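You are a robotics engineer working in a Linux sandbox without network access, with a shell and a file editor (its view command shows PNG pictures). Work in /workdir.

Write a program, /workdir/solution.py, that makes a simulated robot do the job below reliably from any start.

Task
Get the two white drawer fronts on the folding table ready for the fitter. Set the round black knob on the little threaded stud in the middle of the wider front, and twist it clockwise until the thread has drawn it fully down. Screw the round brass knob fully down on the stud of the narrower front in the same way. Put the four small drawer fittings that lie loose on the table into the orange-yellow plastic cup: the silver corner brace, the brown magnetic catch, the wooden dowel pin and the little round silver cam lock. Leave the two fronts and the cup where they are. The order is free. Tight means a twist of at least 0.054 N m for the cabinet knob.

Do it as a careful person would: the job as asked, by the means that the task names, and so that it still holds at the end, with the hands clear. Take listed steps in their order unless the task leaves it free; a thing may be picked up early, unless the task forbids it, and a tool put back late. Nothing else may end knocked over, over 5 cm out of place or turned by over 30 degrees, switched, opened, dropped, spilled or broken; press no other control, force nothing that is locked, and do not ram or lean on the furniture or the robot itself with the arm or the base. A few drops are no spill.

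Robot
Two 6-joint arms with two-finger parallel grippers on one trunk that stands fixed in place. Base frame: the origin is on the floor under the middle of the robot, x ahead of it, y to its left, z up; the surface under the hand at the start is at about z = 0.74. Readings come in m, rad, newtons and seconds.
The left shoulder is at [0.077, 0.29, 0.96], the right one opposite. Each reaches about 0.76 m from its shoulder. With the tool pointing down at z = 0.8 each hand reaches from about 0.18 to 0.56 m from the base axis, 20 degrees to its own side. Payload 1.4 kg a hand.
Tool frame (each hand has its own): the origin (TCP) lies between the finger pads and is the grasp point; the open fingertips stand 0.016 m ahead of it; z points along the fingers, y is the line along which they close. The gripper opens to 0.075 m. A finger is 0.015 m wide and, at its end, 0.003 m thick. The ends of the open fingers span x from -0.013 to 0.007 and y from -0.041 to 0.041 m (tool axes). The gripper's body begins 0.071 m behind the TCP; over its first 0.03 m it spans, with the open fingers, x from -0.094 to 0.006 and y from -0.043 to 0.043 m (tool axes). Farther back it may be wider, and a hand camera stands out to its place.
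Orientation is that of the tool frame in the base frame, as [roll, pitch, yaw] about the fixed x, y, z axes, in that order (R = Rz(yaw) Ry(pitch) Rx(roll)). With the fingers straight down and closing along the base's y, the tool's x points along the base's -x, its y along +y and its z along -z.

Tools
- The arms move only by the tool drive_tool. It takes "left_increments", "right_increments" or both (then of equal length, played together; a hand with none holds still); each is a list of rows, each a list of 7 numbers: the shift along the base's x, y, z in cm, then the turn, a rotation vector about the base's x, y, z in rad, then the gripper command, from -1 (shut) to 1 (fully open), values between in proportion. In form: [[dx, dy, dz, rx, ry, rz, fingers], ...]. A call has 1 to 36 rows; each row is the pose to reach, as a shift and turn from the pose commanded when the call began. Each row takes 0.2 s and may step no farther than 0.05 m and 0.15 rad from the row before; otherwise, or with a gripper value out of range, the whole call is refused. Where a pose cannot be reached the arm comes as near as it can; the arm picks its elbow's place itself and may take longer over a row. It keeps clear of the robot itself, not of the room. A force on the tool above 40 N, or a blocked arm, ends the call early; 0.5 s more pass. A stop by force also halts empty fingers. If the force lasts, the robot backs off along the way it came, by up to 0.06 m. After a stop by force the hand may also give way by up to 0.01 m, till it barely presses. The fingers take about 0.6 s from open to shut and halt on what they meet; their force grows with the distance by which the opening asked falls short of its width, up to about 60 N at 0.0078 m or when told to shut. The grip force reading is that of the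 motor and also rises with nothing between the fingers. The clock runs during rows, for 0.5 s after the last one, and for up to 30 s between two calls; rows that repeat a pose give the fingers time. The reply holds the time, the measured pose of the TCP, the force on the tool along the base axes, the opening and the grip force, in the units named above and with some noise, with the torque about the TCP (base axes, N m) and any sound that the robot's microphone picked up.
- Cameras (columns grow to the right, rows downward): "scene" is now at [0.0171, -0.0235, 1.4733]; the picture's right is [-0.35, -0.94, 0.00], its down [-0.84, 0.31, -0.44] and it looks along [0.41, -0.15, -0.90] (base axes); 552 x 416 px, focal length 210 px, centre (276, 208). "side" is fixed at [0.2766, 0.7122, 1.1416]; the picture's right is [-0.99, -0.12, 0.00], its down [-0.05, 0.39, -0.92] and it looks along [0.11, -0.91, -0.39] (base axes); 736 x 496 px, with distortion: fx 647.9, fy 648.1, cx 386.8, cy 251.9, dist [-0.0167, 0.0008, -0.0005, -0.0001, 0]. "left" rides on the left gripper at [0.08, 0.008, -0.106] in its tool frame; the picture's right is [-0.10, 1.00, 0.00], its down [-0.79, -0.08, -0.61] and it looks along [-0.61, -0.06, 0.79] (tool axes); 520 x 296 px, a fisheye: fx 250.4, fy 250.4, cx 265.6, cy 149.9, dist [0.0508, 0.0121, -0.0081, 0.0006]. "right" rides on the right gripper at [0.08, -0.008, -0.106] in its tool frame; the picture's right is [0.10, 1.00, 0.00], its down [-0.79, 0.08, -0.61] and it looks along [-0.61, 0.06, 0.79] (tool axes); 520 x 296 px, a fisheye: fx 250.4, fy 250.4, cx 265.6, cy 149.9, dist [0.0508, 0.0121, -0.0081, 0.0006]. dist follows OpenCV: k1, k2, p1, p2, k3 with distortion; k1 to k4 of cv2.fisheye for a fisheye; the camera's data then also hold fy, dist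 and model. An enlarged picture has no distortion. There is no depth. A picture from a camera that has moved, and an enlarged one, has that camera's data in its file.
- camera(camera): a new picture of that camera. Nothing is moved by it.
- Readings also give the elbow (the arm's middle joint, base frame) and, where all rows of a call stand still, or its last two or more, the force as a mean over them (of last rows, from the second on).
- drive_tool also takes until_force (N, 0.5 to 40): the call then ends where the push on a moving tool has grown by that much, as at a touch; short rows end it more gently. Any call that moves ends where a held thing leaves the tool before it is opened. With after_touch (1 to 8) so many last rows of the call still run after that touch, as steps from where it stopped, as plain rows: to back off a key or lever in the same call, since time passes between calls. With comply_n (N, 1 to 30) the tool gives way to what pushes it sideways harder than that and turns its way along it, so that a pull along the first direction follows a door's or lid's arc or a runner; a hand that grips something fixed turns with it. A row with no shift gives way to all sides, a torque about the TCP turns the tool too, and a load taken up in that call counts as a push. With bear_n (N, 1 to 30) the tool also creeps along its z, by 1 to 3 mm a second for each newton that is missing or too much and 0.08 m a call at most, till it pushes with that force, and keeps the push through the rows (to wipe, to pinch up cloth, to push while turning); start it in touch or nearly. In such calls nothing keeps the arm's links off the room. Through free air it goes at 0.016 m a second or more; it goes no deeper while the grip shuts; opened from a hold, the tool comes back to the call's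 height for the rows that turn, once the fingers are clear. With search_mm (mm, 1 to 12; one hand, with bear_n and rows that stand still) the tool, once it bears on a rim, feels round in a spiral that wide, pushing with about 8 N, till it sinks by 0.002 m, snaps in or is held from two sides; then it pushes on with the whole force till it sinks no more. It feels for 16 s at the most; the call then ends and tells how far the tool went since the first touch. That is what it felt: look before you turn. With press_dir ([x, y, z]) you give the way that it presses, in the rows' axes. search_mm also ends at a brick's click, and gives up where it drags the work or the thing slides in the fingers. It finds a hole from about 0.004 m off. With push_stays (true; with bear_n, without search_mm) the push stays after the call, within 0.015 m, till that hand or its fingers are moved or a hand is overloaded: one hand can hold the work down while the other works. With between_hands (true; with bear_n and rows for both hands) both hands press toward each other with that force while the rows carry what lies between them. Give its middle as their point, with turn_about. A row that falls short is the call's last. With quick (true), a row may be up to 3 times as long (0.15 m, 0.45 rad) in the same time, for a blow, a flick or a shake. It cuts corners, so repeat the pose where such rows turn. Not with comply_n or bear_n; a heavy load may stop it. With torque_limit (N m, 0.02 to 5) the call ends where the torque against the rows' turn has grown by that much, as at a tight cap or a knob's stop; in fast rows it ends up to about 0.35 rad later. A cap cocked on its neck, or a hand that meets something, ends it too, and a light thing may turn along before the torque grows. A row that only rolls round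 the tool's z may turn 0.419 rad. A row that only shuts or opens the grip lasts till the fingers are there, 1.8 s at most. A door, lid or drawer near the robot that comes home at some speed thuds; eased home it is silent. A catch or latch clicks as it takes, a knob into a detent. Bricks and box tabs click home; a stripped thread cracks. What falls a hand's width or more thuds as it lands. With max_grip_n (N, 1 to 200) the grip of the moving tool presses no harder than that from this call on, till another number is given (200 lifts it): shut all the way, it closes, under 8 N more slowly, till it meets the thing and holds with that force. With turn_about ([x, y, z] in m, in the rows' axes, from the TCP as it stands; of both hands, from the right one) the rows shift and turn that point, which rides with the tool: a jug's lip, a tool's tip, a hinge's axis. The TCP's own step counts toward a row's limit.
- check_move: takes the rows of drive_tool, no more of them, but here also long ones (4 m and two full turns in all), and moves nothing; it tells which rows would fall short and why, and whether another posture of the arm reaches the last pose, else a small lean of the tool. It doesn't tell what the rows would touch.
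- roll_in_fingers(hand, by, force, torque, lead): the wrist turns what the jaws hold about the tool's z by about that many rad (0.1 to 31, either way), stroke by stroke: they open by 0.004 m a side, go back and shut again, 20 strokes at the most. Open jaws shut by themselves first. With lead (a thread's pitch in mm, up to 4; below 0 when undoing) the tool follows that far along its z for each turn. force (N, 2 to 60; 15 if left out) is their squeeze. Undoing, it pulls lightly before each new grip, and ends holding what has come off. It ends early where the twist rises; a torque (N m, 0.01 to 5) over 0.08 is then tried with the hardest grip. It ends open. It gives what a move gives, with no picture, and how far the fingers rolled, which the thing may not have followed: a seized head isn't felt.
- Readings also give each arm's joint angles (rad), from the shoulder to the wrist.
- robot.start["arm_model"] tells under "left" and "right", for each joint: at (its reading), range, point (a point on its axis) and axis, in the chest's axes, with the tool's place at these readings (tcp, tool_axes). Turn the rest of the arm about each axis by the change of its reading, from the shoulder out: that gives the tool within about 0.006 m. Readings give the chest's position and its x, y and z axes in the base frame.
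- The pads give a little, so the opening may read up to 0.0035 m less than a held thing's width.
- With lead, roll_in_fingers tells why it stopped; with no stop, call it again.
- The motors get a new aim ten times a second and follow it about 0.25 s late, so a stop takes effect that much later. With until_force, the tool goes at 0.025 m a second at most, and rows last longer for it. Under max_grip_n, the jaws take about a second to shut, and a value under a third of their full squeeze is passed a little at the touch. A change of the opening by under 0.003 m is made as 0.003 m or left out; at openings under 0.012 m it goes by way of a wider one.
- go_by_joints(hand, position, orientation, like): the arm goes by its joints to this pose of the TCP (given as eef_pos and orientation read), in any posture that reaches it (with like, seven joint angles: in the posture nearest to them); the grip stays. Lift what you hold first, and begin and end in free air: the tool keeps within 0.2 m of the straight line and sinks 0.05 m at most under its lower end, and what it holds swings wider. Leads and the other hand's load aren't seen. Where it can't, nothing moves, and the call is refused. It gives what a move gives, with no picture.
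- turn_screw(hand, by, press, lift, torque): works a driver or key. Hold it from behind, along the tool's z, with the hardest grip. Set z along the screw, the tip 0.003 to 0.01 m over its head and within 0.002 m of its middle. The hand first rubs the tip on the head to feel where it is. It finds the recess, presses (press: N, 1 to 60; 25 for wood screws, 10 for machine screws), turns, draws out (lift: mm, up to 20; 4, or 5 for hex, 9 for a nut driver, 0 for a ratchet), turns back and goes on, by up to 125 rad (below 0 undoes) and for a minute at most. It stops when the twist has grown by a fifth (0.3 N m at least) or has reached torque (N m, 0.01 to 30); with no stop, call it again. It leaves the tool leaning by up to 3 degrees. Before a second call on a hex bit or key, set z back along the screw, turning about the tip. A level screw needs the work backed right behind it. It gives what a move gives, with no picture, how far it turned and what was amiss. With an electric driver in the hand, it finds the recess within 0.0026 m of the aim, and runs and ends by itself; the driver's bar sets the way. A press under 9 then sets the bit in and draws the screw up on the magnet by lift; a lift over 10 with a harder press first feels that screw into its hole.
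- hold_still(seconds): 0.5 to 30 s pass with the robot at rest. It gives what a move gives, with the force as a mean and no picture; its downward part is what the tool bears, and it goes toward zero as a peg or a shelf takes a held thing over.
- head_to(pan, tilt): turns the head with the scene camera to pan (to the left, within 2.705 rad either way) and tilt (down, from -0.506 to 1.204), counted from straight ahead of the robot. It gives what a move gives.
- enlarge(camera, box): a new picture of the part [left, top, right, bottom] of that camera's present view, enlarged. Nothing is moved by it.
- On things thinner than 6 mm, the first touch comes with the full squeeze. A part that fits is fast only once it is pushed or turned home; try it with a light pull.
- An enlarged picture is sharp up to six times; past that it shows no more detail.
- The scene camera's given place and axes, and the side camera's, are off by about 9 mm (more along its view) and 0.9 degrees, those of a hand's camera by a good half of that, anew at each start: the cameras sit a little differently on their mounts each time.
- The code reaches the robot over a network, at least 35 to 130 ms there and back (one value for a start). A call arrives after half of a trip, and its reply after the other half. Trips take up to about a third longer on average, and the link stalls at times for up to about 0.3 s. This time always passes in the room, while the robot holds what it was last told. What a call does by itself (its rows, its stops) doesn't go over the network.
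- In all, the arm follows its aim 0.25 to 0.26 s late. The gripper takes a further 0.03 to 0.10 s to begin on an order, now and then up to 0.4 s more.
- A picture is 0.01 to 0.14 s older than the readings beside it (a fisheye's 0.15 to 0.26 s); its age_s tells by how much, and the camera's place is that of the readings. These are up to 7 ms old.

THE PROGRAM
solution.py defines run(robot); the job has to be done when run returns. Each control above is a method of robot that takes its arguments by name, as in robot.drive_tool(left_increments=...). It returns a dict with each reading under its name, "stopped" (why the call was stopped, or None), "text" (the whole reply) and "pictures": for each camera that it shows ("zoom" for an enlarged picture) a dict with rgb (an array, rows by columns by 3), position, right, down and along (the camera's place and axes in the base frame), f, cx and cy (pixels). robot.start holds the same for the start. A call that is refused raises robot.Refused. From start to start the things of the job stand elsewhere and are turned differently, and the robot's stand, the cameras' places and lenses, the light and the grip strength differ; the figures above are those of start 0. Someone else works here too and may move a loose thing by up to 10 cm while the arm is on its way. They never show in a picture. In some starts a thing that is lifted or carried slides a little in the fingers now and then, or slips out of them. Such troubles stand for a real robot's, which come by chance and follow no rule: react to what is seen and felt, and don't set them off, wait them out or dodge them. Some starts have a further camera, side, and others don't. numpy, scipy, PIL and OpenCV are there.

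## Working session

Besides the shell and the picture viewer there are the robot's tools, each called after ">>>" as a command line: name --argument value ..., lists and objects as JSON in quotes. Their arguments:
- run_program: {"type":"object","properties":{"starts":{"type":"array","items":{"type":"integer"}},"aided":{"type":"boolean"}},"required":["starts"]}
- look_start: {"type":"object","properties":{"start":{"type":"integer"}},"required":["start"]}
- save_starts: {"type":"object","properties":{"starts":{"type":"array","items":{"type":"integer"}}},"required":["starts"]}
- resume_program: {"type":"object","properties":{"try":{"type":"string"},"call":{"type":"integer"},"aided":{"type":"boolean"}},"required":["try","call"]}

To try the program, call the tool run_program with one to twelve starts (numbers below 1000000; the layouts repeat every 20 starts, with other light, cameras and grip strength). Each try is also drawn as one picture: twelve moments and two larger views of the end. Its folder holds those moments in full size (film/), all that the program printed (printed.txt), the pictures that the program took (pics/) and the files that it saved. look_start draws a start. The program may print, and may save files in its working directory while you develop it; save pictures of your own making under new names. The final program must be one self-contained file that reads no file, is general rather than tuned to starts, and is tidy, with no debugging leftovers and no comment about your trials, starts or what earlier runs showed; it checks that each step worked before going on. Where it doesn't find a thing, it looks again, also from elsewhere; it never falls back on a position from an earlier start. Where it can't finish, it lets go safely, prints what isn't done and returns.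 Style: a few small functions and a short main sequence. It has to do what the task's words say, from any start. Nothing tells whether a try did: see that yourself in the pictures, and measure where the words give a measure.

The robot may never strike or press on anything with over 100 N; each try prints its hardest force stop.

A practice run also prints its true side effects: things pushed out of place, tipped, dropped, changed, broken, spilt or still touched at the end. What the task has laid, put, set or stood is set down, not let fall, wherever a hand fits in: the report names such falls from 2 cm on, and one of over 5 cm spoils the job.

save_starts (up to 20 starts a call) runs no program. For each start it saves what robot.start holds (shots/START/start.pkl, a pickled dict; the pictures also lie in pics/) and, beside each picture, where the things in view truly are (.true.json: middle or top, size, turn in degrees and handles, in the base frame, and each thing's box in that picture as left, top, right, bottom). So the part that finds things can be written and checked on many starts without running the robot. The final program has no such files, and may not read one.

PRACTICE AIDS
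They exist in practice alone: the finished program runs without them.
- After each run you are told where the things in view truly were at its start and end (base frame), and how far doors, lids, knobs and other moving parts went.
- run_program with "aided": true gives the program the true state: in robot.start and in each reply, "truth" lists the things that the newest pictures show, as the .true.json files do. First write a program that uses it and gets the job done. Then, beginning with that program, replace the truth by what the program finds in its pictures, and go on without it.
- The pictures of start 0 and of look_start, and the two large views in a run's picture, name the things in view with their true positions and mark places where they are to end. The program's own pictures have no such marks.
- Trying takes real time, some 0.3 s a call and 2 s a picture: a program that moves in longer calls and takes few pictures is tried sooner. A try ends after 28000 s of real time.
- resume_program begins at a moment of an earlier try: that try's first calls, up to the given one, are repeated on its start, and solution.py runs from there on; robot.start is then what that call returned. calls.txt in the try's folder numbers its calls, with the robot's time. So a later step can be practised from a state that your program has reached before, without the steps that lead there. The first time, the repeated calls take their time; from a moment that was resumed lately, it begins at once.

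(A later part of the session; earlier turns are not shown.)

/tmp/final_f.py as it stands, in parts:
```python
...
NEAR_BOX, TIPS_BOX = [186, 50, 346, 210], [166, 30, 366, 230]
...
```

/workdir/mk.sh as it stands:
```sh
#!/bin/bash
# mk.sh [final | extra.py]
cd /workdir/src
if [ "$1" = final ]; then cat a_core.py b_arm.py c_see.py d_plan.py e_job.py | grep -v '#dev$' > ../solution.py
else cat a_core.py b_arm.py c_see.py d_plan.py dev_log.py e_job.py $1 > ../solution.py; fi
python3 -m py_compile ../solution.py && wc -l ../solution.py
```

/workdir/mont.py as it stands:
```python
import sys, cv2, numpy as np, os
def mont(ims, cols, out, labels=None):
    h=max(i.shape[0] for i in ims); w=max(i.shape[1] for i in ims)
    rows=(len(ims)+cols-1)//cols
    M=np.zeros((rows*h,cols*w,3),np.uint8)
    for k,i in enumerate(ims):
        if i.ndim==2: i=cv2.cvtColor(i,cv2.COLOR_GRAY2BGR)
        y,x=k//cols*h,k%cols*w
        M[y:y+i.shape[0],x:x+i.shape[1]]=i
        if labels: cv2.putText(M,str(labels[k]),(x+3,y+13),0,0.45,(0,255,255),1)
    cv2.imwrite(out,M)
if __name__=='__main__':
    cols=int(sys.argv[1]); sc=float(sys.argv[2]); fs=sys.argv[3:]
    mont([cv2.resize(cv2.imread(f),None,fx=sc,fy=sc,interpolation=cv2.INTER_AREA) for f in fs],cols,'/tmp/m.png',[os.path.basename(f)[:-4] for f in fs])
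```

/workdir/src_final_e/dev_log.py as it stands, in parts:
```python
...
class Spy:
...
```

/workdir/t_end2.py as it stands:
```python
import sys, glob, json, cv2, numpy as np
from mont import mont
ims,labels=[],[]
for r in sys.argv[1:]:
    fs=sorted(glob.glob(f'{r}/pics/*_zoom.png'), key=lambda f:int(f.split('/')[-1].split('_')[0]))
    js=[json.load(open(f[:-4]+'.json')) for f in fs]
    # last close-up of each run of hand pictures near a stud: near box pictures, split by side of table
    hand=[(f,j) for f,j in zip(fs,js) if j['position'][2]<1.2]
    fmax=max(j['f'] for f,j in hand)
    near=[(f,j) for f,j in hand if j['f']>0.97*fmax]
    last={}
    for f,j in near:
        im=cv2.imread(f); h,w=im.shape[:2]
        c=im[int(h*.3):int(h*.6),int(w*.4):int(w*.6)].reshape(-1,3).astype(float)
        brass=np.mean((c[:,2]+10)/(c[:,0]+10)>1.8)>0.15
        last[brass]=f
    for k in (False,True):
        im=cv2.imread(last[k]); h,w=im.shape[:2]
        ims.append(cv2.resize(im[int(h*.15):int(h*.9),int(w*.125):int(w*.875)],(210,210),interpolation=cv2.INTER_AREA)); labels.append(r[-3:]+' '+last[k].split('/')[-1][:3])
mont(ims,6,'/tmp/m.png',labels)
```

View /tmp/m.png

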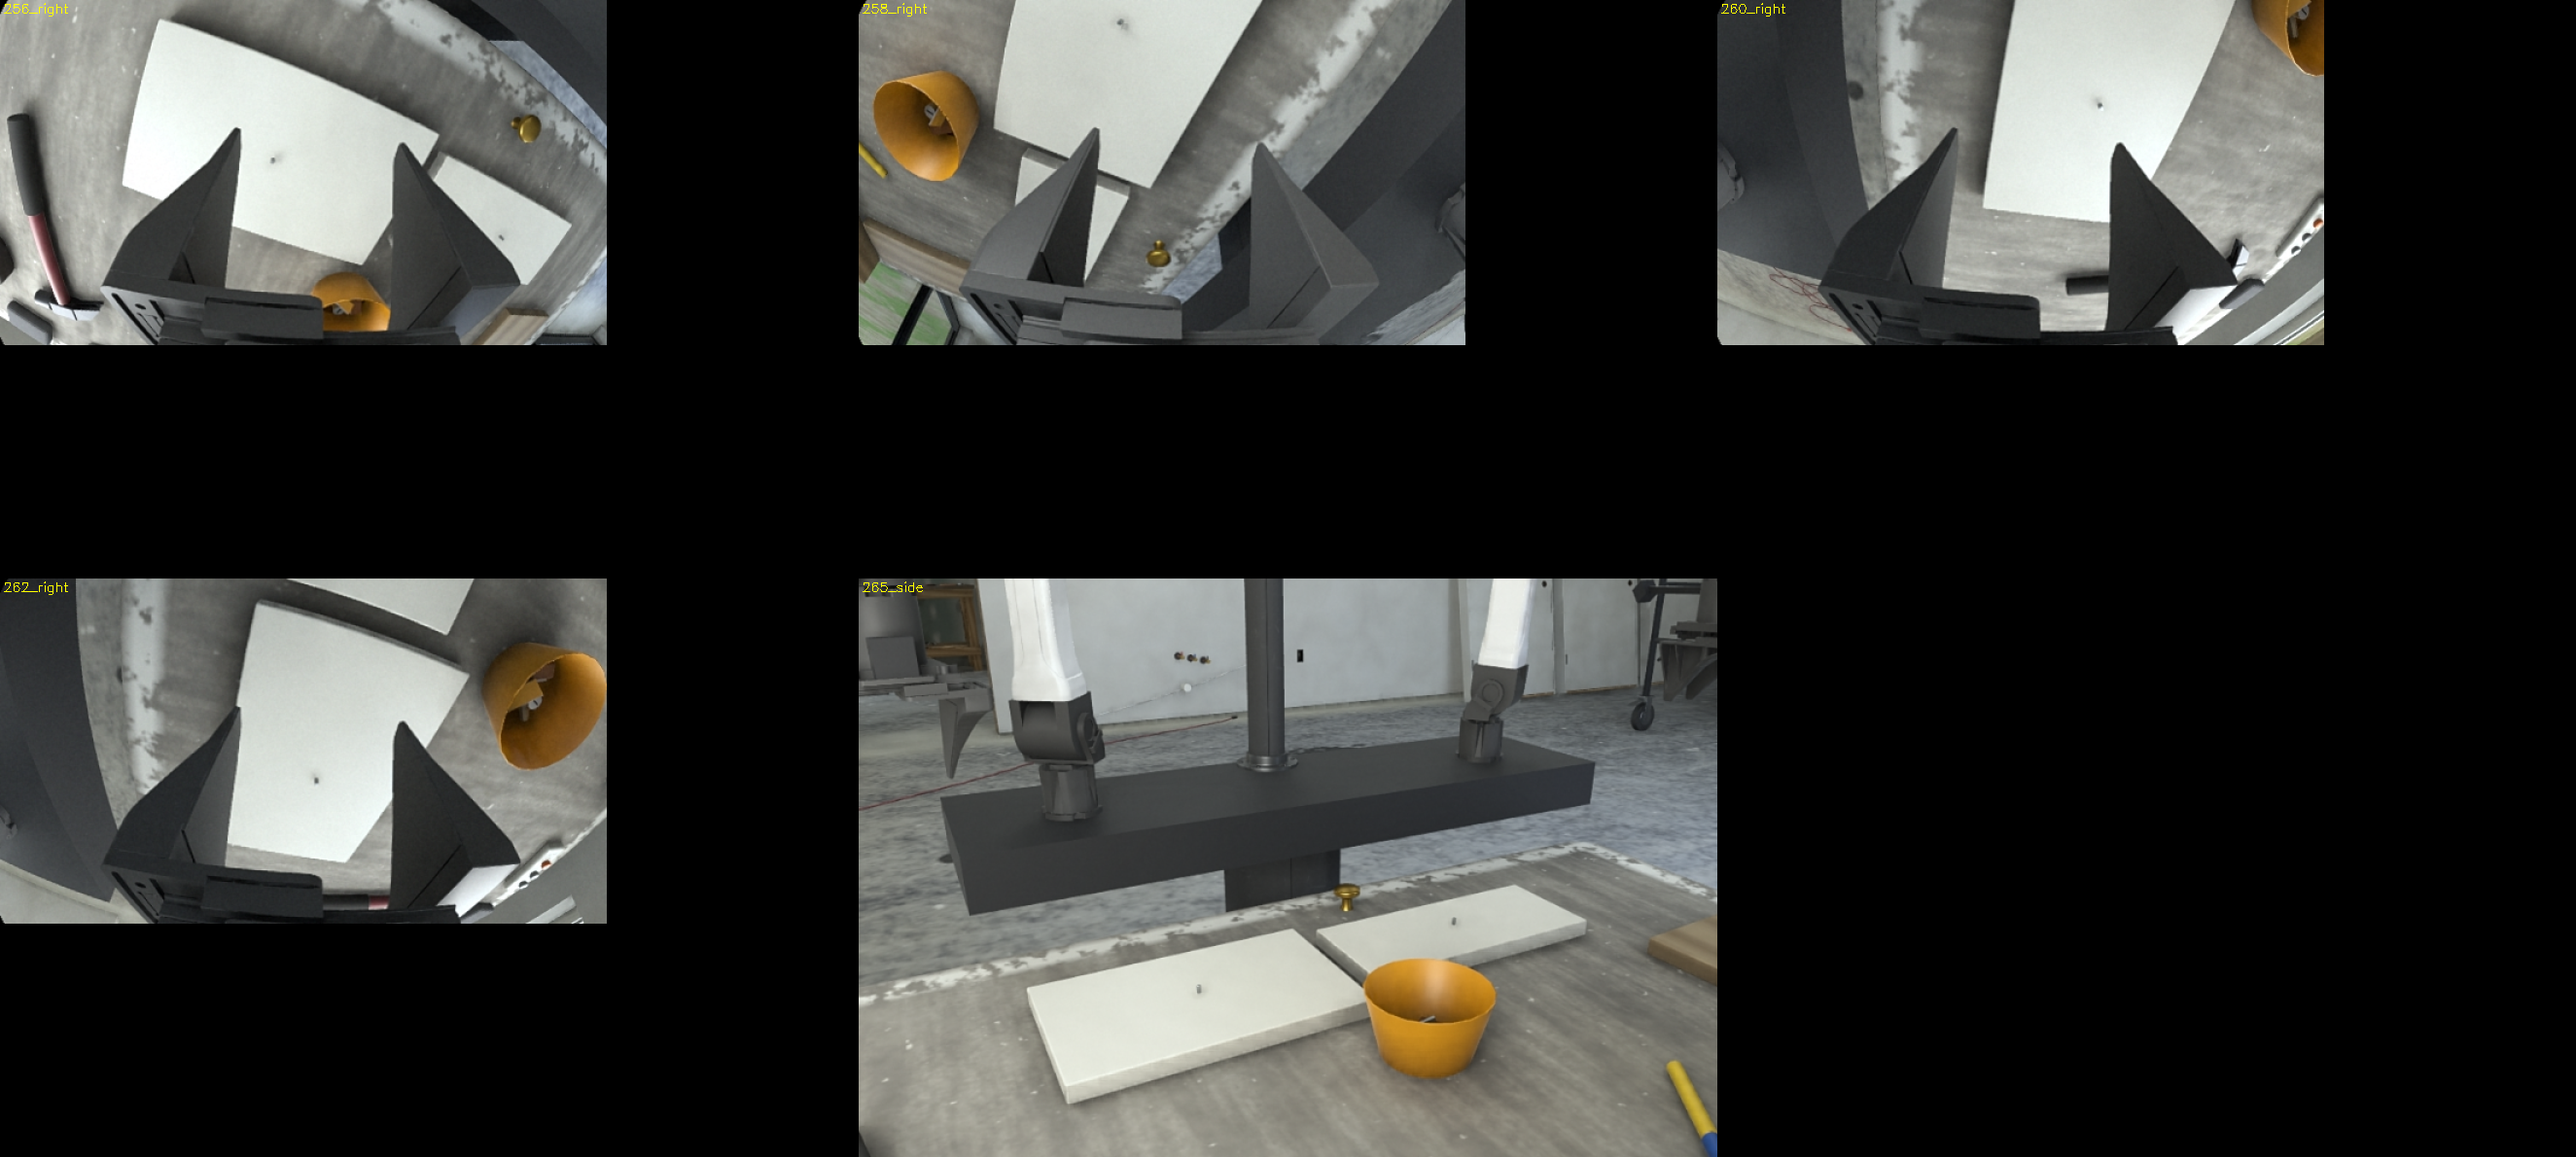

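```bash
cd /workdir; cat > src/dev_grip.py <<'E'


def run(robot):
    robot=Spy(robot)
    o=robot.start
    print(o['right_eef_pos'],o['right_orientation'],o['right_width'],o['right_gripper_force'])
    robot.enlarge(camera='right',box=NEAR_BOX)
    print([(t['name'],t['centre'],t['tilt']) for t in robot.seen if 'knob' in t['name']])
E
./mk.sh dev_grip.py; python3 t_end2.py runs/064_start61[678] runs/064_start62*
```

```text
1566 ../solution.py
```

View /tmp/m.png

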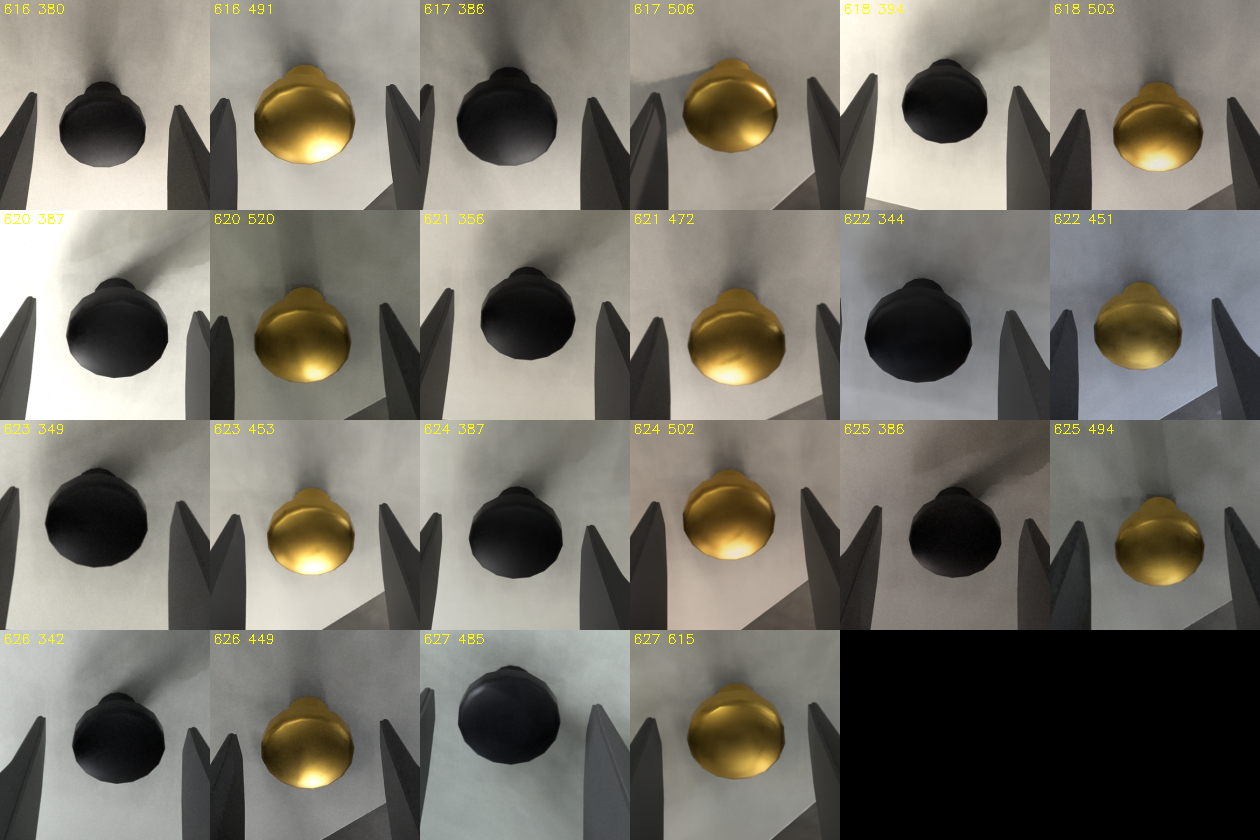

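>>> resume_program --try "064_start619" --call 213 --aided true

```text
start 619: the program ran to its end; ended at 395 s after 1 calls; force stops 0; side effects: front knob1 is still touched; picture: runs/066_start619/film.png
truly, at the start (base frame, m): deep drawer front middle [0.36, -0.26, 0.749], turned 90.0 degrees; small drawer front middle [0.35, 0.04, 0.749], turned 90.0 degrees; corner brace middle [0.49, -0.3, 0.746], turned 0.0 degrees; parts cup middle [0.51, -0.11, 0.77], turned 0.0 degrees; magnetic catch middle [0.49, -0.23, 0.746], turned 0.0 degrees; dowel pin middle [0.48, 0.01, 0.745], turned 0.0 degrees; cam lock middle [0.48, 0.08, 0.746], turned 0.0 degrees; cabinet knob middle [0.22, -0.02, 0.754], turned 0.0 degrees; cabinet knob middle [0.22, -0.2, 0.754], turned 0.0 degrees
truly, at the end (base frame, m): deep drawer front middle [0.36, -0.26, 0.749], turned 90.0 degrees; small drawer front middle [0.35, 0.04, 0.749], turned 90.0 degrees; corner brace middle [0.5, -0.119, 0.761], turned 70.0 degrees; parts cup middle [0.511, -0.112, 0.77], turned 0.0 degrees; magnetic catch middle [0.508, -0.094, 0.75], turned 31.0 degrees; dowel pin middle [0.522, -0.125, 0.749], turned -43.0 degrees; cam lock middle [0.517, -0.116, 0.76], turned -13.0 degrees; cabinet knob middle [0.22, -0.2, 0.755], turned 0.0 degrees; cabinet knob middle [0.22, -0.02, 0.754], turned 0.0 degrees; oak tread sample middle [0.6, 0.28, 0.75], turned 3.0 degrees
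[0.2147, -0.2042, 0.7677] [3.135, -0.019, -2.406] 0.0308 24.3
[('cabinet knob', [0.22, -0.2, 0.755], 0), ('cabinet knob', [0.22, -0.02, 0.754], 0)]
```

```bash
cd /workdir; cp /tmp/final_f.py solution.py; rm -rf src_final_f; mkdir src_final_f; cp src/[a-e]_*.py src_final_f/; grep -n "log(\|#dev\|truth\|open(" solution.py
```

```text
565:    return cv2.GaussianBlur(np.log(np.maximum(view.rgb, 0) + 10), (0, 0), blur)
583:    usual = np.median(tints(np.log(view.rgb[::16, ::16] + 10))[view.free[::16, ::16] > 0], 0)
```

>>> run_program --starts '[628,629,630,631,632,633,634,635,636,637,638,639]'

```text
start 628: the program ran to its end; ended at 790 s after 419 calls; force stops 0; side effects: none; picture: runs/067_start628/film.png
truly, at the start (base frame, m): deep drawer front middle [0.41, -0.16, 0.749], turned 90.0 degrees; small drawer front middle [0.4, 0.14, 0.749], turned 90.0 degrees; corner brace middle [0.54, -0.2, 0.746], turned 0.0 degrees; parts cup middle [0.56, -0.01, 0.77], turned 0.0 degrees; magnetic catch middle [0.54, -0.13, 0.746], turned 0.0 degrees; dowel pin middle [0.53, 0.11, 0.745], turned 0.0 degrees; cam lock middle [0.53, 0.18, 0.746], turned 0.0 degrees; cabinet knob middle [0.27, -0.1, 0.754], turned 0.0 degrees; cabinet knob middle [0.27, 0.08, 0.754], turned 0.0 degrees
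truly, at the end (base frame, m): deep drawer front middle [0.41, -0.159, 0.749], turned 88.0 degrees; small drawer front middle [0.401, 0.143, 0.749], turned 88.0 degrees; corner brace middle [0.567, 0.0, 0.763], turned 30.0 degrees; parts cup middle [0.56, -0.01, 0.77], turned 0.0 degrees; magnetic catch middle [0.567, 0.003, 0.75], turned 26.0 degrees; dowel pin middle [0.558, -0.026, 0.749], turned 26.0 degrees; cam lock middle [0.577, -0.033, 0.751], turned -28.0 degrees; cabinet knob middle [0.401, 0.143, 0.774], turned 123.0 degrees; sash brush middle [0.491, -0.7, 0.748], turned 0.0 degrees; cabinet knob middle [0.41, -0.159, 0.774], turned 78.0 degrees; claw hammer middle [0.62, -0.416, 0.754], turned 12.0 degrees
truly, parts that move: left nail slides from 0 (shut) to 26 (open) mm: 0 at the start, 0 to 0 on the way, 0 at the end; middle nail slides from 0 (shut) to 26 (open) mm: 0 at the start, 0 to 0 on the way, 0 at the end; heat pump remote power button slides from 0 (shut) to 3 (open) mm: -0 at the start, -0 to -0 on the way, -0 at the end
Done.

start 629: the program ran to its end; ended at 886 s after 457 calls; force stops 0; side effects: none; picture: runs/067_start629/film.png
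truly, at the start (base frame, m): deep drawer front middle [0.41, -0.16, 0.749], turned 90.0 degrees; small drawer front middle [0.4, 0.14, 0.749], turned 90.0 degrees; corner brace middle [0.54, -0.2, 0.746], turned 0.0 degrees; parts cup middle [0.56, -0.01, 0.77], turned 0.0 degrees; magnetic catch middle [0.54, -0.13, 0.746], turned 0.0 degrees; dowel pin middle [0.53, 0.11, 0.745], turned 0.0 degrees; cam lock middle [0.53, 0.18, 0.746], turned 0.0 degrees; cabinet knob middle [0.27, -0.1, 0.754], turned 0.0 degrees; cabinet knob middle [0.27, 0.08, 0.754], turned 0.0 degrees
truly, at the end (base frame, m): deep drawer front middle [0.409, -0.157, 0.749], turned 88.0 degrees; small drawer front middle [0.4, 0.149, 0.749], turned 85.0 degrees; corner brace middle [0.567, 0.003, 0.763], turned 29.0 degrees; parts cup middle [0.56, -0.011, 0.77], turned 0.0 degrees; magnetic catch middle [0.556, 0.004, 0.75], turned 22.0 degrees; dowel pin middle [0.563, -0.038, 0.749], turned 3.0 degrees; cam lock middle [0.566, -0.023, 0.75], turned -2.0 degrees; cabinet knob middle [0.4, 0.149, 0.774], turned 119.0 degrees; cabinet knob middle [0.409, -0.157, 0.774], turned 79.0 degrees; sash brush middle [0.491, -0.7, 0.748], turned 0.0 degrees
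truly, parts that move: left nail slides from 0 (shut) to 26 (open) mm: 0 at the start, 0 to 0 on the way, 0 at the end; heat pump remote power button slides from 0 (shut) to 3 (open) mm: -0 at the start, -0 to -0 on the way, -0 at the end; heat pump remote warmer button slides from 0 (shut) to 3 (open) mm: -0 at the start, -0 to -0 on the way, -0 at the end
dowel: the dowel is not where it was
Done.

start 630: the program ran to its end; ended at 808 s after 424 calls; force stops 0; side effects: none; picture: runs/067_start630/film.png
truly, at the start (base frame, m): deep drawer front middle [0.41, -0.21, 0.749], turned 90.0 degrees; small drawer front middle [0.4, 0.09, 0.749], turned 90.0 degrees; corner brace middle [0.54, -0.25, 0.746], turned 0.0 degrees; parts cup middle [0.56, -0.06, 0.77], turned 0.0 degrees; magnetic catch middle [0.54, -0.18, 0.746], turned 0.0 degrees; dowel pin middle [0.53, 0.06, 0.745], turned 0.0 degrees; cam lock middle [0.53, 0.13, 0.746], turned 0.0 degrees; cabinet knob middle [0.27, 0.03, 0.754], turned 0.0 degrees; cabinet knob middle [0.27, -0.15, 0.754], turned 0.0 degrees
truly, at the end (base frame, m): deep drawer front middle [0.41, -0.209, 0.749], turned 88.0 degrees; small drawer front middle [0.404, 0.091, 0.749], turned 85.0 degrees; corner brace middle [0.575, -0.06, 0.763], turned 22.0 degrees; parts cup middle [0.56, -0.06, 0.77], turned 0.0 degrees; magnetic catch middle [0.563, -0.044, 0.75], turned 2.0 degrees; dowel pin middle [0.542, -0.064, 0.749], turned -41.0 degrees; cam lock middle [0.572, -0.075, 0.75], turned 2.0 degrees; cabinet knob middle [0.41, -0.209, 0.774], turned 60.0 degrees; sash brush middle [0.491, -0.75, 0.748], turned 0.0 degrees; claw hammer middle [0.62, -0.466, 0.754], turned 12.0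 degrees; cabinet knob middle [0.404, 0.091, 0.774], turned 119.0 degrees
truly, parts that move: heat pump remote power button slides from 0 (shut) to 3 (open) mm: -0 at the start, -0 to -0 on the way, -0 at the end; heat pump remote warmer button slides from 0 (shut) to 3 (open) mm: -0 at the start, -0 to -0 on the way, -0 at the end; heat pump remote cooler button slides from 0 (shut) to 3 (open) mm: -0 at the start, -0 to -0 on the way, -0 at the end; left nail slides from 0 (shut) to 26 (open) mm: 0 at the start, 0 to 0 on the way, 0 at the end
Done.

start 631: the program ran to its end; ended at 955 s after 544 calls; force stops 0; side effects: corner brace was let fall 3 cm into its place; magnetic catch was let fall 3 cm into its place; picture: runs/067_start631/film.png
truly, at the start (base frame, m): deep drawer front middle [0.51, -0.11, 0.749], turned 90.0 degrees; small drawer front middle [0.5, 0.19, 0.749], turned 90.0 degrees; corner brace middle [0.64, -0.15, 0.746], turned 0.0 degrees; parts cup middle [0.66, 0.04, 0.77], turned 0.0 degrees; magnetic catch middle [0.64, -0.08, 0.746], turned 0.0 degrees; dowel pin middle [0.63, 0.16, 0.745], turned 0.0 degrees; cam lock middle [0.63, 0.23, 0.746], turned 0.0 degrees; cabinet knob middle [0.37, 0.13, 0.754], turned 0.0 degrees; cabinet knob middle [0.37, -0.05, 0.754], turned 0.0 degrees
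truly, at the end (base frame, m): deep drawer front middle [0.503, -0.114, 0.749], turned 86.0 degrees; small drawer front middle [0.497, 0.193, 0.749], turned 84.0 degrees; corner brace middle [0.68, 0.043, 0.759], turned -45.0 degrees; parts cup middle [0.661, 0.04, 0.77], turned 0.0 degrees; magnetic catch middle [0.659, 0.055, 0.752], turned 30.0 degrees; dowel pin middle [0.668, 0.021, 0.749], turned -7.0 degrees; cam lock middle [0.67, 0.024, 0.76], turned -15.0 degrees; cabinet knob middle [0.497, 0.193, 0.774], turned 112.0 degrees
truly, parts that move: middle nail slides from 0 (shut) to 26 (open) mm: 0 at the start, 0 to 0 on the way, 0 at the end; heat pump remote power button slides from 0 (shut) to 3 (open) mm: -0 at the start, -0 to -0 on the way, -0 at the end; heat pump remote warmer button slides from 0 (shut) to 3 (open) mm: -0 at the start, -0 to -0 on the way, -0 at the end; heat pump remote cooler button slides from 0 (shut) to 3 (open) mm: -0 at the start, -0 to -0 on the way, -0 at the end
Done.

start 632: the program ran to its end; ended at 919 s after 478 calls; force stops 0; side effects: cam lock was let fall 2 cm into its place; picture: runs/067_start632/film.png
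truly, at the start (base frame, m): deep drawer front middle [0.51, -0.11, 0.749], turned 90.0 degrees; small drawer front middle [0.5, 0.19, 0.749], turned 90.0 degrees; corner brace middle [0.64, -0.15, 0.746], turned 0.0 degrees; parts cup middle [0.66, 0.04, 0.77], turned 0.0 degrees; magnetic catch middle [0.64, -0.08, 0.746], turned 0.0 degrees; dowel pin middle [0.63, 0.16, 0.745], turned 0.0 degrees; cam lock middle [0.63, 0.23, 0.746], turned 0.0 degrees; cabinet knob middle [0.37, 0.13, 0.754], turned 0.0 degrees; cabinet knob middle [0.37, -0.05, 0.754], turned 0.0 degrees
truly, at the end (base frame, m): deep drawer front middle [0.506, -0.109, 0.749], turned 87.0 degrees; small drawer front middle [0.497, 0.2, 0.749], turned 87.0 degrees; corner brace middle [0.673, 0.052, 0.77], turned 31.0 degrees; parts cup middle [0.663, 0.041, 0.77], turned 0.0 degrees; magnetic catch middle [0.676, 0.052, 0.756], turned 37.0 degrees; dowel pin middle [0.664, 0.02, 0.749], turned -20.0 degrees; cam lock middle [0.648, 0.039, 0.75], turned 120.0 degrees; cabinet knob middle [0.497, 0.2, 0.774], turned 114.0 degrees
truly, parts that move: heat pump remote power button slides from 0 (shut) to 3 (open) mm: -0 at the start, -0 to -0 on the way, -0 at the end; heat pump remote warmer button slides from 0 (shut) to 3 (open) mm: -0 at the start, -0 to -0 on the way, -0 at the end; heat pump remote cooler button slides from 0 (shut) to 3 (open) mm: -0 at the start, -0 to -0 on the way, -0 at the end
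catch: the catch is not where it was
Done.

start 633: the program ran to its end; ended at 770 s after 412 calls; force stops 0; side effects: none; picture: runs/067_start633/film.png
truly, at the start (base frame, m): deep drawer front middle [0.46, -0.21, 0.749], turned 90.0 degrees; small drawer front middle [0.45, 0.09, 0.749], turned 90.0 degrees; corner brace middle [0.59, -0.25, 0.746], turned 0.0 degrees; parts cup middle [0.61, -0.06, 0.77], turned 0.0 degrees; magnetic catch middle [0.59, -0.18, 0.746], turned 0.0 degrees; dowel pin middle [0.58, 0.06, 0.745], turned 0.0 degrees; cam lock middle [0.58, 0.13, 0.746], turned 0.0 degrees; cabinet knob middle [0.32, -0.15, 0.754], turned 0.0 degrees; cabinet knob middle [0.32, 0.03, 0.754], turned 0.0 degrees
truly, at the end (base frame, m): deep drawer front middle [0.459, -0.21, 0.749], turned 88.0 degrees; small drawer front middle [0.451, 0.092, 0.749], turned 85.0 degrees; corner brace middle [0.613, -0.044, 0.757], turned 12.0 degrees; parts cup middle [0.61, -0.061, 0.77], turned 0.0 degrees; magnetic catch middle [0.61, -0.063, 0.75], turned 19.0 degrees; dowel pin middle [0.629, -0.042, 0.748], turned -47.0 degrees; cam lock middle [0.615, -0.08, 0.75], turned -109.0 degrees; cabinet knob middle [0.459, -0.21, 0.774], turned 83.0 degrees
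truly, parts that move: heat pump remote power button slides from 0 (shut) to 3 (open) mm: -0 at the start, -0 to -0 on the way, -0 at the end; heat pump remote warmer button slides from 0 (shut) to 3 (open) mm: -0 at the start, -0 to -0 on the way, -0 at the end; heat pump remote cooler button slides from 0 (shut) to 3 (open) mm: -0 at the start, -0 to -0 on the way, -0 at the end
Done.

start 634: the program ran to its end; ended at 799 s after 421 calls; force stops 0; side effects: cam lock was let fall 3 cm into its place; picture: runs/067_start634/film.png
truly, at the start (base frame, m): deep drawer front middle [0.46, -0.26, 0.749], turned 90.0 degrees; small drawer front middle [0.45, 0.04, 0.749], turned 90.0 degrees; corner brace middle [0.59, -0.3, 0.746], turned 0.0 degrees; parts cup middle [0.61, -0.11, 0.77], turned 0.0 degrees; magnetic catch middle [0.59, -0.23, 0.746], turned 0.0 degrees; dowel pin middle [0.58, 0.01, 0.745], turned 0.0 degrees; cam lock middle [0.58, 0.08, 0.746], turned 0.0 degrees; cabinet knob middle [0.32, -0.2, 0.754], turned 0.0 degrees; cabinet knob middle [0.32, -0.02, 0.754], turned 0.0 degrees
truly, at the end (base frame, m): deep drawer front middle [0.458, -0.259, 0.749], turned 87.0 degrees; small drawer front middle [0.457, 0.039, 0.749], turned 85.0 degrees; corner brace middle [0.623, -0.112, 0.762], turned 21.0 degrees; parts cup middle [0.612, -0.111, 0.77], turned 0.0 degrees; magnetic catch middle [0.611, -0.092, 0.75], turned 0.0 degrees; dowel pin middle [0.618, -0.113, 0.749], turned 18.0 degrees; cam lock middle [0.64, -0.118, 0.75], turned -58.0 degrees; cabinet knob middle [0.458, -0.259, 0.774], turned 85.0 degrees
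truly, parts that move: middle nail slides from 0 (shut) to 26 (open) mm: 0 at the start, 0 to 0 on the way, 0 at the end; heat pump remote power button slides from 0 (shut) to 3 (open) mm: -0 at the start, -0 to -0 on the way, -0 at the end; heat pump remote warmer button slides from 0 (shut) to 3 (open) mm: -0 at the start, -0 to -0 on the way, -0 at the end; heat pump remote cooler button slides from 0 (shut) to 3 (open) mm: -0 at the start, -0 to -0 on the way, -0 at the end; left nail slides from 0 (shut) to 26 (open) mm: 0 at the start, 0 to 0 on the way, 0 at the end
Done.

start 635: the program ran to its end; ended at 813 s after 433 calls; force stops 0; side effects: none; picture: runs/067_start635/film.png
truly, at the start (base frame, m): deep drawer front middle [0.46, -0.16, 0.749], turned 90.0 degrees; small drawer front middle [0.45, 0.14, 0.749], turned 90.0 degrees; corner brace middle [0.59, -0.2, 0.746], turned 0.0 degrees; parts cup middle [0.61, -0.01, 0.77], turned 0.0 degrees; magnetic catch middle [0.59, -0.13, 0.746], turned 0.0 degrees; dowel pin middle [0.58, 0.11, 0.745], turned 0.0 degrees; cam lock middle [0.58, 0.18, 0.746], turned 0.0 degrees; cabinet knob middle [0.32, 0.08, 0.754], turned 0.0 degrees; cabinet knob middle [0.32, -0.1, 0.754], turned 0.0 degrees
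truly, at the end (base frame, m): deep drawer front middle [0.464, -0.152, 0.749], turned 87.0 degrees; small drawer front middle [0.458, 0.155, 0.749], turned 85.0 degrees; corner brace middle [0.623, -0.016, 0.752], turned -4.0 degrees; parts cup middle [0.61, -0.01, 0.77], turned 0.0 degrees; magnetic catch middle [0.614, 0.009, 0.752], turned 9.0 degrees; dowel pin middle [0.615, -0.035, 0.749], turned 14.0 degrees; cam lock middle [0.633, -0.033, 0.76], turned 24.0 degrees; cabinet knob middle [0.464, -0.152, 0.774], turned 86.0 degrees; cabinet knob middle [0.458, 0.155, 0.774], turned 115.0 degrees
truly, parts that move: heat pump remote power button slides from 0 (shut) to 3 (open) mm: -0 at the start, -0 to -0 on the way, -0 at the end; heat pump remote warmer button slides from 0 (shut) to 3 (open) mm: -0 at the start, -0 to -0 on the way, -0 at the end; heat pump remote cooler button slides from 0 (shut) to 3 (open) mm: -0 at the start, -0 to -0 on the way, -0 at the end; left nail slides from 0 (shut) to 26 (open) mm: 0 at the start, 0 to 0 on the way, 0 at the end
Done.

start 636: the program ran to its end; ended at 781 s after 409 calls; force stops 0; side effects: none; picture: runs/067_start636/film.png
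truly, at the start (base frame, m): deep drawer front middle [0.36, -0.26, 0.749], turned 90.0 degrees; small drawer front middle [0.35, 0.04, 0.749], turned 90.0 degrees; corner brace middle [0.49, -0.3, 0.746], turned 0.0 degrees; parts cup middle [0.51, -0.11, 0.77], turned 0.0 degrees; magnetic catch middle [0.49, -0.23, 0.746], turned 0.0 degrees; dowel pin middle [0.48, 0.01, 0.745], turned 0.0 degrees; cam lock middle [0.48, 0.08, 0.746], turned 0.0 degrees; cabinet knob middle [0.22, -0.02, 0.754], turned 0.0 degrees; cabinet knob middle [0.22, -0.2, 0.754], turned 0.0 degrees
truly, at the end (base frame, m): deep drawer front middle [0.363, -0.257, 0.749], turned 86.0 degrees; small drawer front middle [0.357, 0.048, 0.749], turned 86.0 degrees; corner brace middle [0.527, -0.104, 0.762], turned 17.0 degrees; parts cup middle [0.51, -0.11, 0.77], turned 0.0 degrees; magnetic catch middle [0.495, -0.117, 0.755], turned 14.0 degrees; dowel pin middle [0.522, -0.112, 0.748], turned -44.0 degrees; cam lock middle [0.524, -0.136, 0.752], turned -54.0 degrees; cabinet knob middle [0.363, -0.257, 0.774], turned 58.0 degrees; claw hammer middle [0.57, -0.516, 0.754], turned 12.0 degrees; sash brush middle [0.441, -0.8, 0.748], turned 0.0 degrees; oak tread sample middle [0.6, 0.28, 0.75], turned 3.0 degrees
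truly, parts that move: heat pump remote warmer button slides from 0 (shut) to 3 (open) mm: -0 at the start, -0 to -0 on the way, -0 at the end
Done.

start 637: the program ran to its end; ended at 782 s after 421 calls; force stops 0; side effects: none; picture: runs/067_start637/film.png
truly, at the start (base frame, m): deep drawer front middle [0.46, -0.21, 0.749], turned 90.0 degrees; small drawer front middle [0.45, 0.09, 0.749], turned 90.0 degrees; corner brace middle [0.59, -0.25, 0.746], turned 0.0 degrees; parts cup middle [0.61, -0.06, 0.77], turned 0.0 degrees; magnetic catch middle [0.59, -0.18, 0.746], turned 0.0 degrees; dowel pin middle [0.58, 0.06, 0.745], turned 0.0 degrees; cam lock middle [0.58, 0.13, 0.746], turned 0.0 degrees; cabinet knob middle [0.32, 0.03, 0.754], turned 0.0 degrees; cabinet knob middle [0.32, -0.15, 0.754], turned 0.0 degrees
truly, at the end (base frame, m): deep drawer front middle [0.459, -0.209, 0.749], turned 88.0 degrees; small drawer front middle [0.447, 0.091, 0.749], turned 85.0 degrees; corner brace middle [0.625, -0.054, 0.758], turned 51.0 degrees; parts cup middle [0.61, -0.06, 0.77], turned 0.0 degrees; magnetic catch middle [0.605, -0.042, 0.752], turned 24.0 degrees; dowel pin middle [0.614, -0.08, 0.749], turned -21.0 degrees; cam lock middle [0.64, -0.058, 0.751], turned -1.0 degrees; cabinet knob middle [0.459, -0.209, 0.774], turned 85.0 degrees
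truly, parts that move: heat pump remote warmer button slides from 0 (shut) to 3 (open) mm: -0 at the start, -0 to -0 on the way, -0 at the end; heat pump remote cooler button slides from 0 (shut) to 3 (open) mm: -0 at the start, -0 to -0 on the way, -0 at the end; heat pump remote power button slides from 0 (shut) to 3 (open) mm: -0 at the start, -0 to -0 on the way, -0 at the end; left nail slides from 0 (shut) to 26 (open) mm: 0 at the start, 0 to 0 on the way, 0 at the end
Done.

start 638: the program ran to its end; ended at 928 s after 467 calls; force stops 0; side effects: none; picture: runs/067_start638/film.png
truly, at the start (base frame, m): deep drawer front middle [0.41, -0.16, 0.749], turned 90.0 degrees; small drawer front middle [0.4, 0.14, 0.749], turned 90.0 degrees; corner brace middle [0.54, -0.2, 0.746], turned 0.0 degrees; parts cup middle [0.56, -0.01, 0.77], turned 0.0 degrees; magnetic catch middle [0.54, -0.13, 0.746], turned 0.0 degrees; dowel pin middle [0.53, 0.11, 0.745], turned 0.0 degrees; cam lock middle [0.53, 0.18, 0.746], turned 0.0 degrees; cabinet knob middle [0.27, 0.08, 0.754], turned 0.0 degrees; cabinet knob middle [0.27, -0.1, 0.754], turned 0.0 degrees; sash brush middle [0.491, -0.7, 0.748], turned 0.0 degrees
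truly, at the end (base frame, m): deep drawer front middle [0.408, -0.159, 0.749], turned 86.0 degrees; small drawer front middle [0.397, 0.14, 0.749], turned 86.0 degrees; corner brace middle [0.57, 0.006, 0.761], turned 33.0 degrees; parts cup middle [0.56, -0.01, 0.77], turned 0.0 degrees; magnetic catch middle [0.556, -0.018, 0.75], turned 12.0 degrees; dowel pin middle [0.567, 0.013, 0.749], turned -24.0 degrees; cam lock middle [0.581, -0.029, 0.75], turned -27.0 degrees; cabinet knob middle [0.408, -0.159, 0.774], turned 76.0 degrees; sash brush middle [0.491, -0.7, 0.748], turned 0.0 degrees; cabinet knob middle [0.397, 0.14, 0.774], turned 121.0 degrees; claw hammer middle [0.62, -0.416, 0.754], turned 12.0 degrees
truly, parts that move: heat pump remote power button slides from 0 (shut) to 3 (open) mm: -0 at the start, -0 to -0 on the way, -0 at the end; heat pump remote warmer button slides from 0 (shut) to 3 (open) mm: -0 at the start, -0 to -0 on the way, -0 at the end; heat pump remote cooler button slides from 0 (shut) to 3 (open) mm: -0 at the start, -0 to -0 on the way, -0 at the end; left nail slides from 0 (shut) to 26 (open) mm: 0 at the start, 0 to 0 on the way, 0 at the end
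brace: the brace is not where it was
Done.

start 639: the program ran to its end; ended at 777 s after 414 calls; force stops 0; side effects: none; picture: runs/067_start639/film.png
truly, at the start (base frame, m): deep drawer front middle [0.36, -0.26, 0.749], turned 90.0 degrees; small drawer front middle [0.35, 0.04, 0.749], turned 90.0 degrees; corner brace middle [0.49, -0.3, 0.746], turned 0.0 degrees; parts cup middle [0.51, -0.11, 0.77], turned 0.0 degrees; magnetic catch middle [0.49, -0.23, 0.746], turned 0.0 degrees; dowel pin middle [0.48, 0.01, 0.745], turned 0.0 degrees; cam lock middle [0.48, 0.08, 0.746], turned 0.0 degrees; cabinet knob middle [0.22, -0.02, 0.754], turned 0.0 degrees; cabinet knob middle [0.22, -0.2, 0.754], turned 0.0 degrees
truly, at the end (base frame, m): deep drawer front middle [0.364, -0.257, 0.749], turned 88.0 degrees; small drawer front middle [0.361, 0.038, 0.749], turned 87.0 degrees; corner brace middle [0.525, -0.101, 0.756], turned 27.0 degrees; parts cup middle [0.512, -0.112, 0.77], turned 0.0 degrees; magnetic catch middle [0.5, -0.096, 0.752], turned 33.0 degrees; dowel pin middle [0.523, -0.123, 0.749], turned -43.0 degrees; cam lock middle [0.536, -0.134, 0.76], turned -14.0 degrees; cabinet knob middle [0.364, -0.257, 0.774], turned 59.0 degrees; claw hammer middle [0.57, -0.516, 0.754], turned 12.0 degrees; sash brush middle [0.441, -0.8, 0.748], turned 0.0 degrees
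truly, parts that move: left nail slides from 0 (shut) to 26 (open) mm: 0 at the start, 0 to 0 on the way, 0 at the end; middle nail slides from 0 (shut) to 26 (open) mm: 0 at the start, 0 to 0 on the way, 0 at the end; heat pump remote warmer button slides from 0 (shut) to 3 (open) mm: -0 at the start, -0 to -0 on the way, -0 at the end
Done.
```

```bash
cd /workdir; python3 t_end2.py runs/067_start*; cmp solution.py /tmp/final_f.py && cmp solution.py runs/067_start639/solution.py && echo "solution = tested file"; python3 -m pyflakes solution.py 2>&1 | head; awk 'length>120' solution.py | wc -l; grep -n "#" solution.py | grep -in "start [0-9]\|run \|trial\|try [0-9]\|dev\|todo"
```

```text
solution = tested file
python3.13: No module named pyflakes
0
```

View /tmp/m.png

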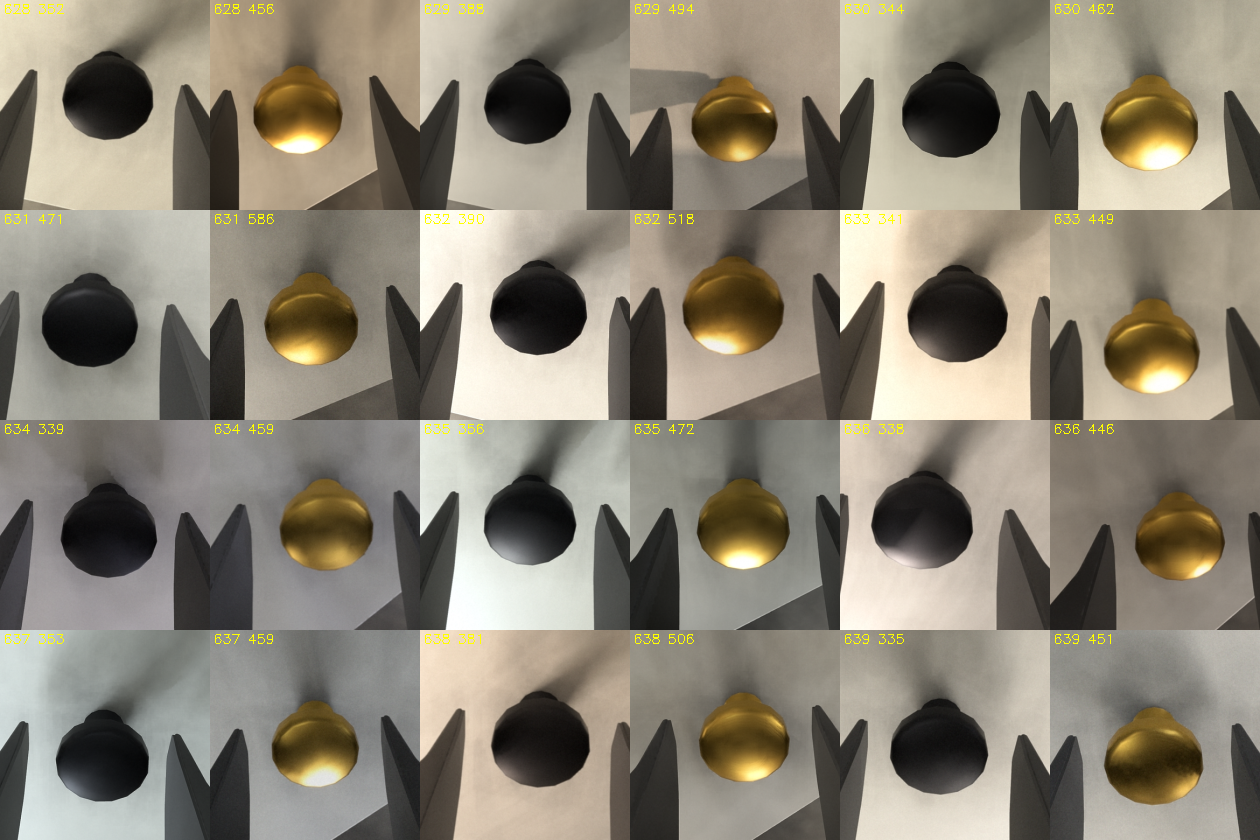

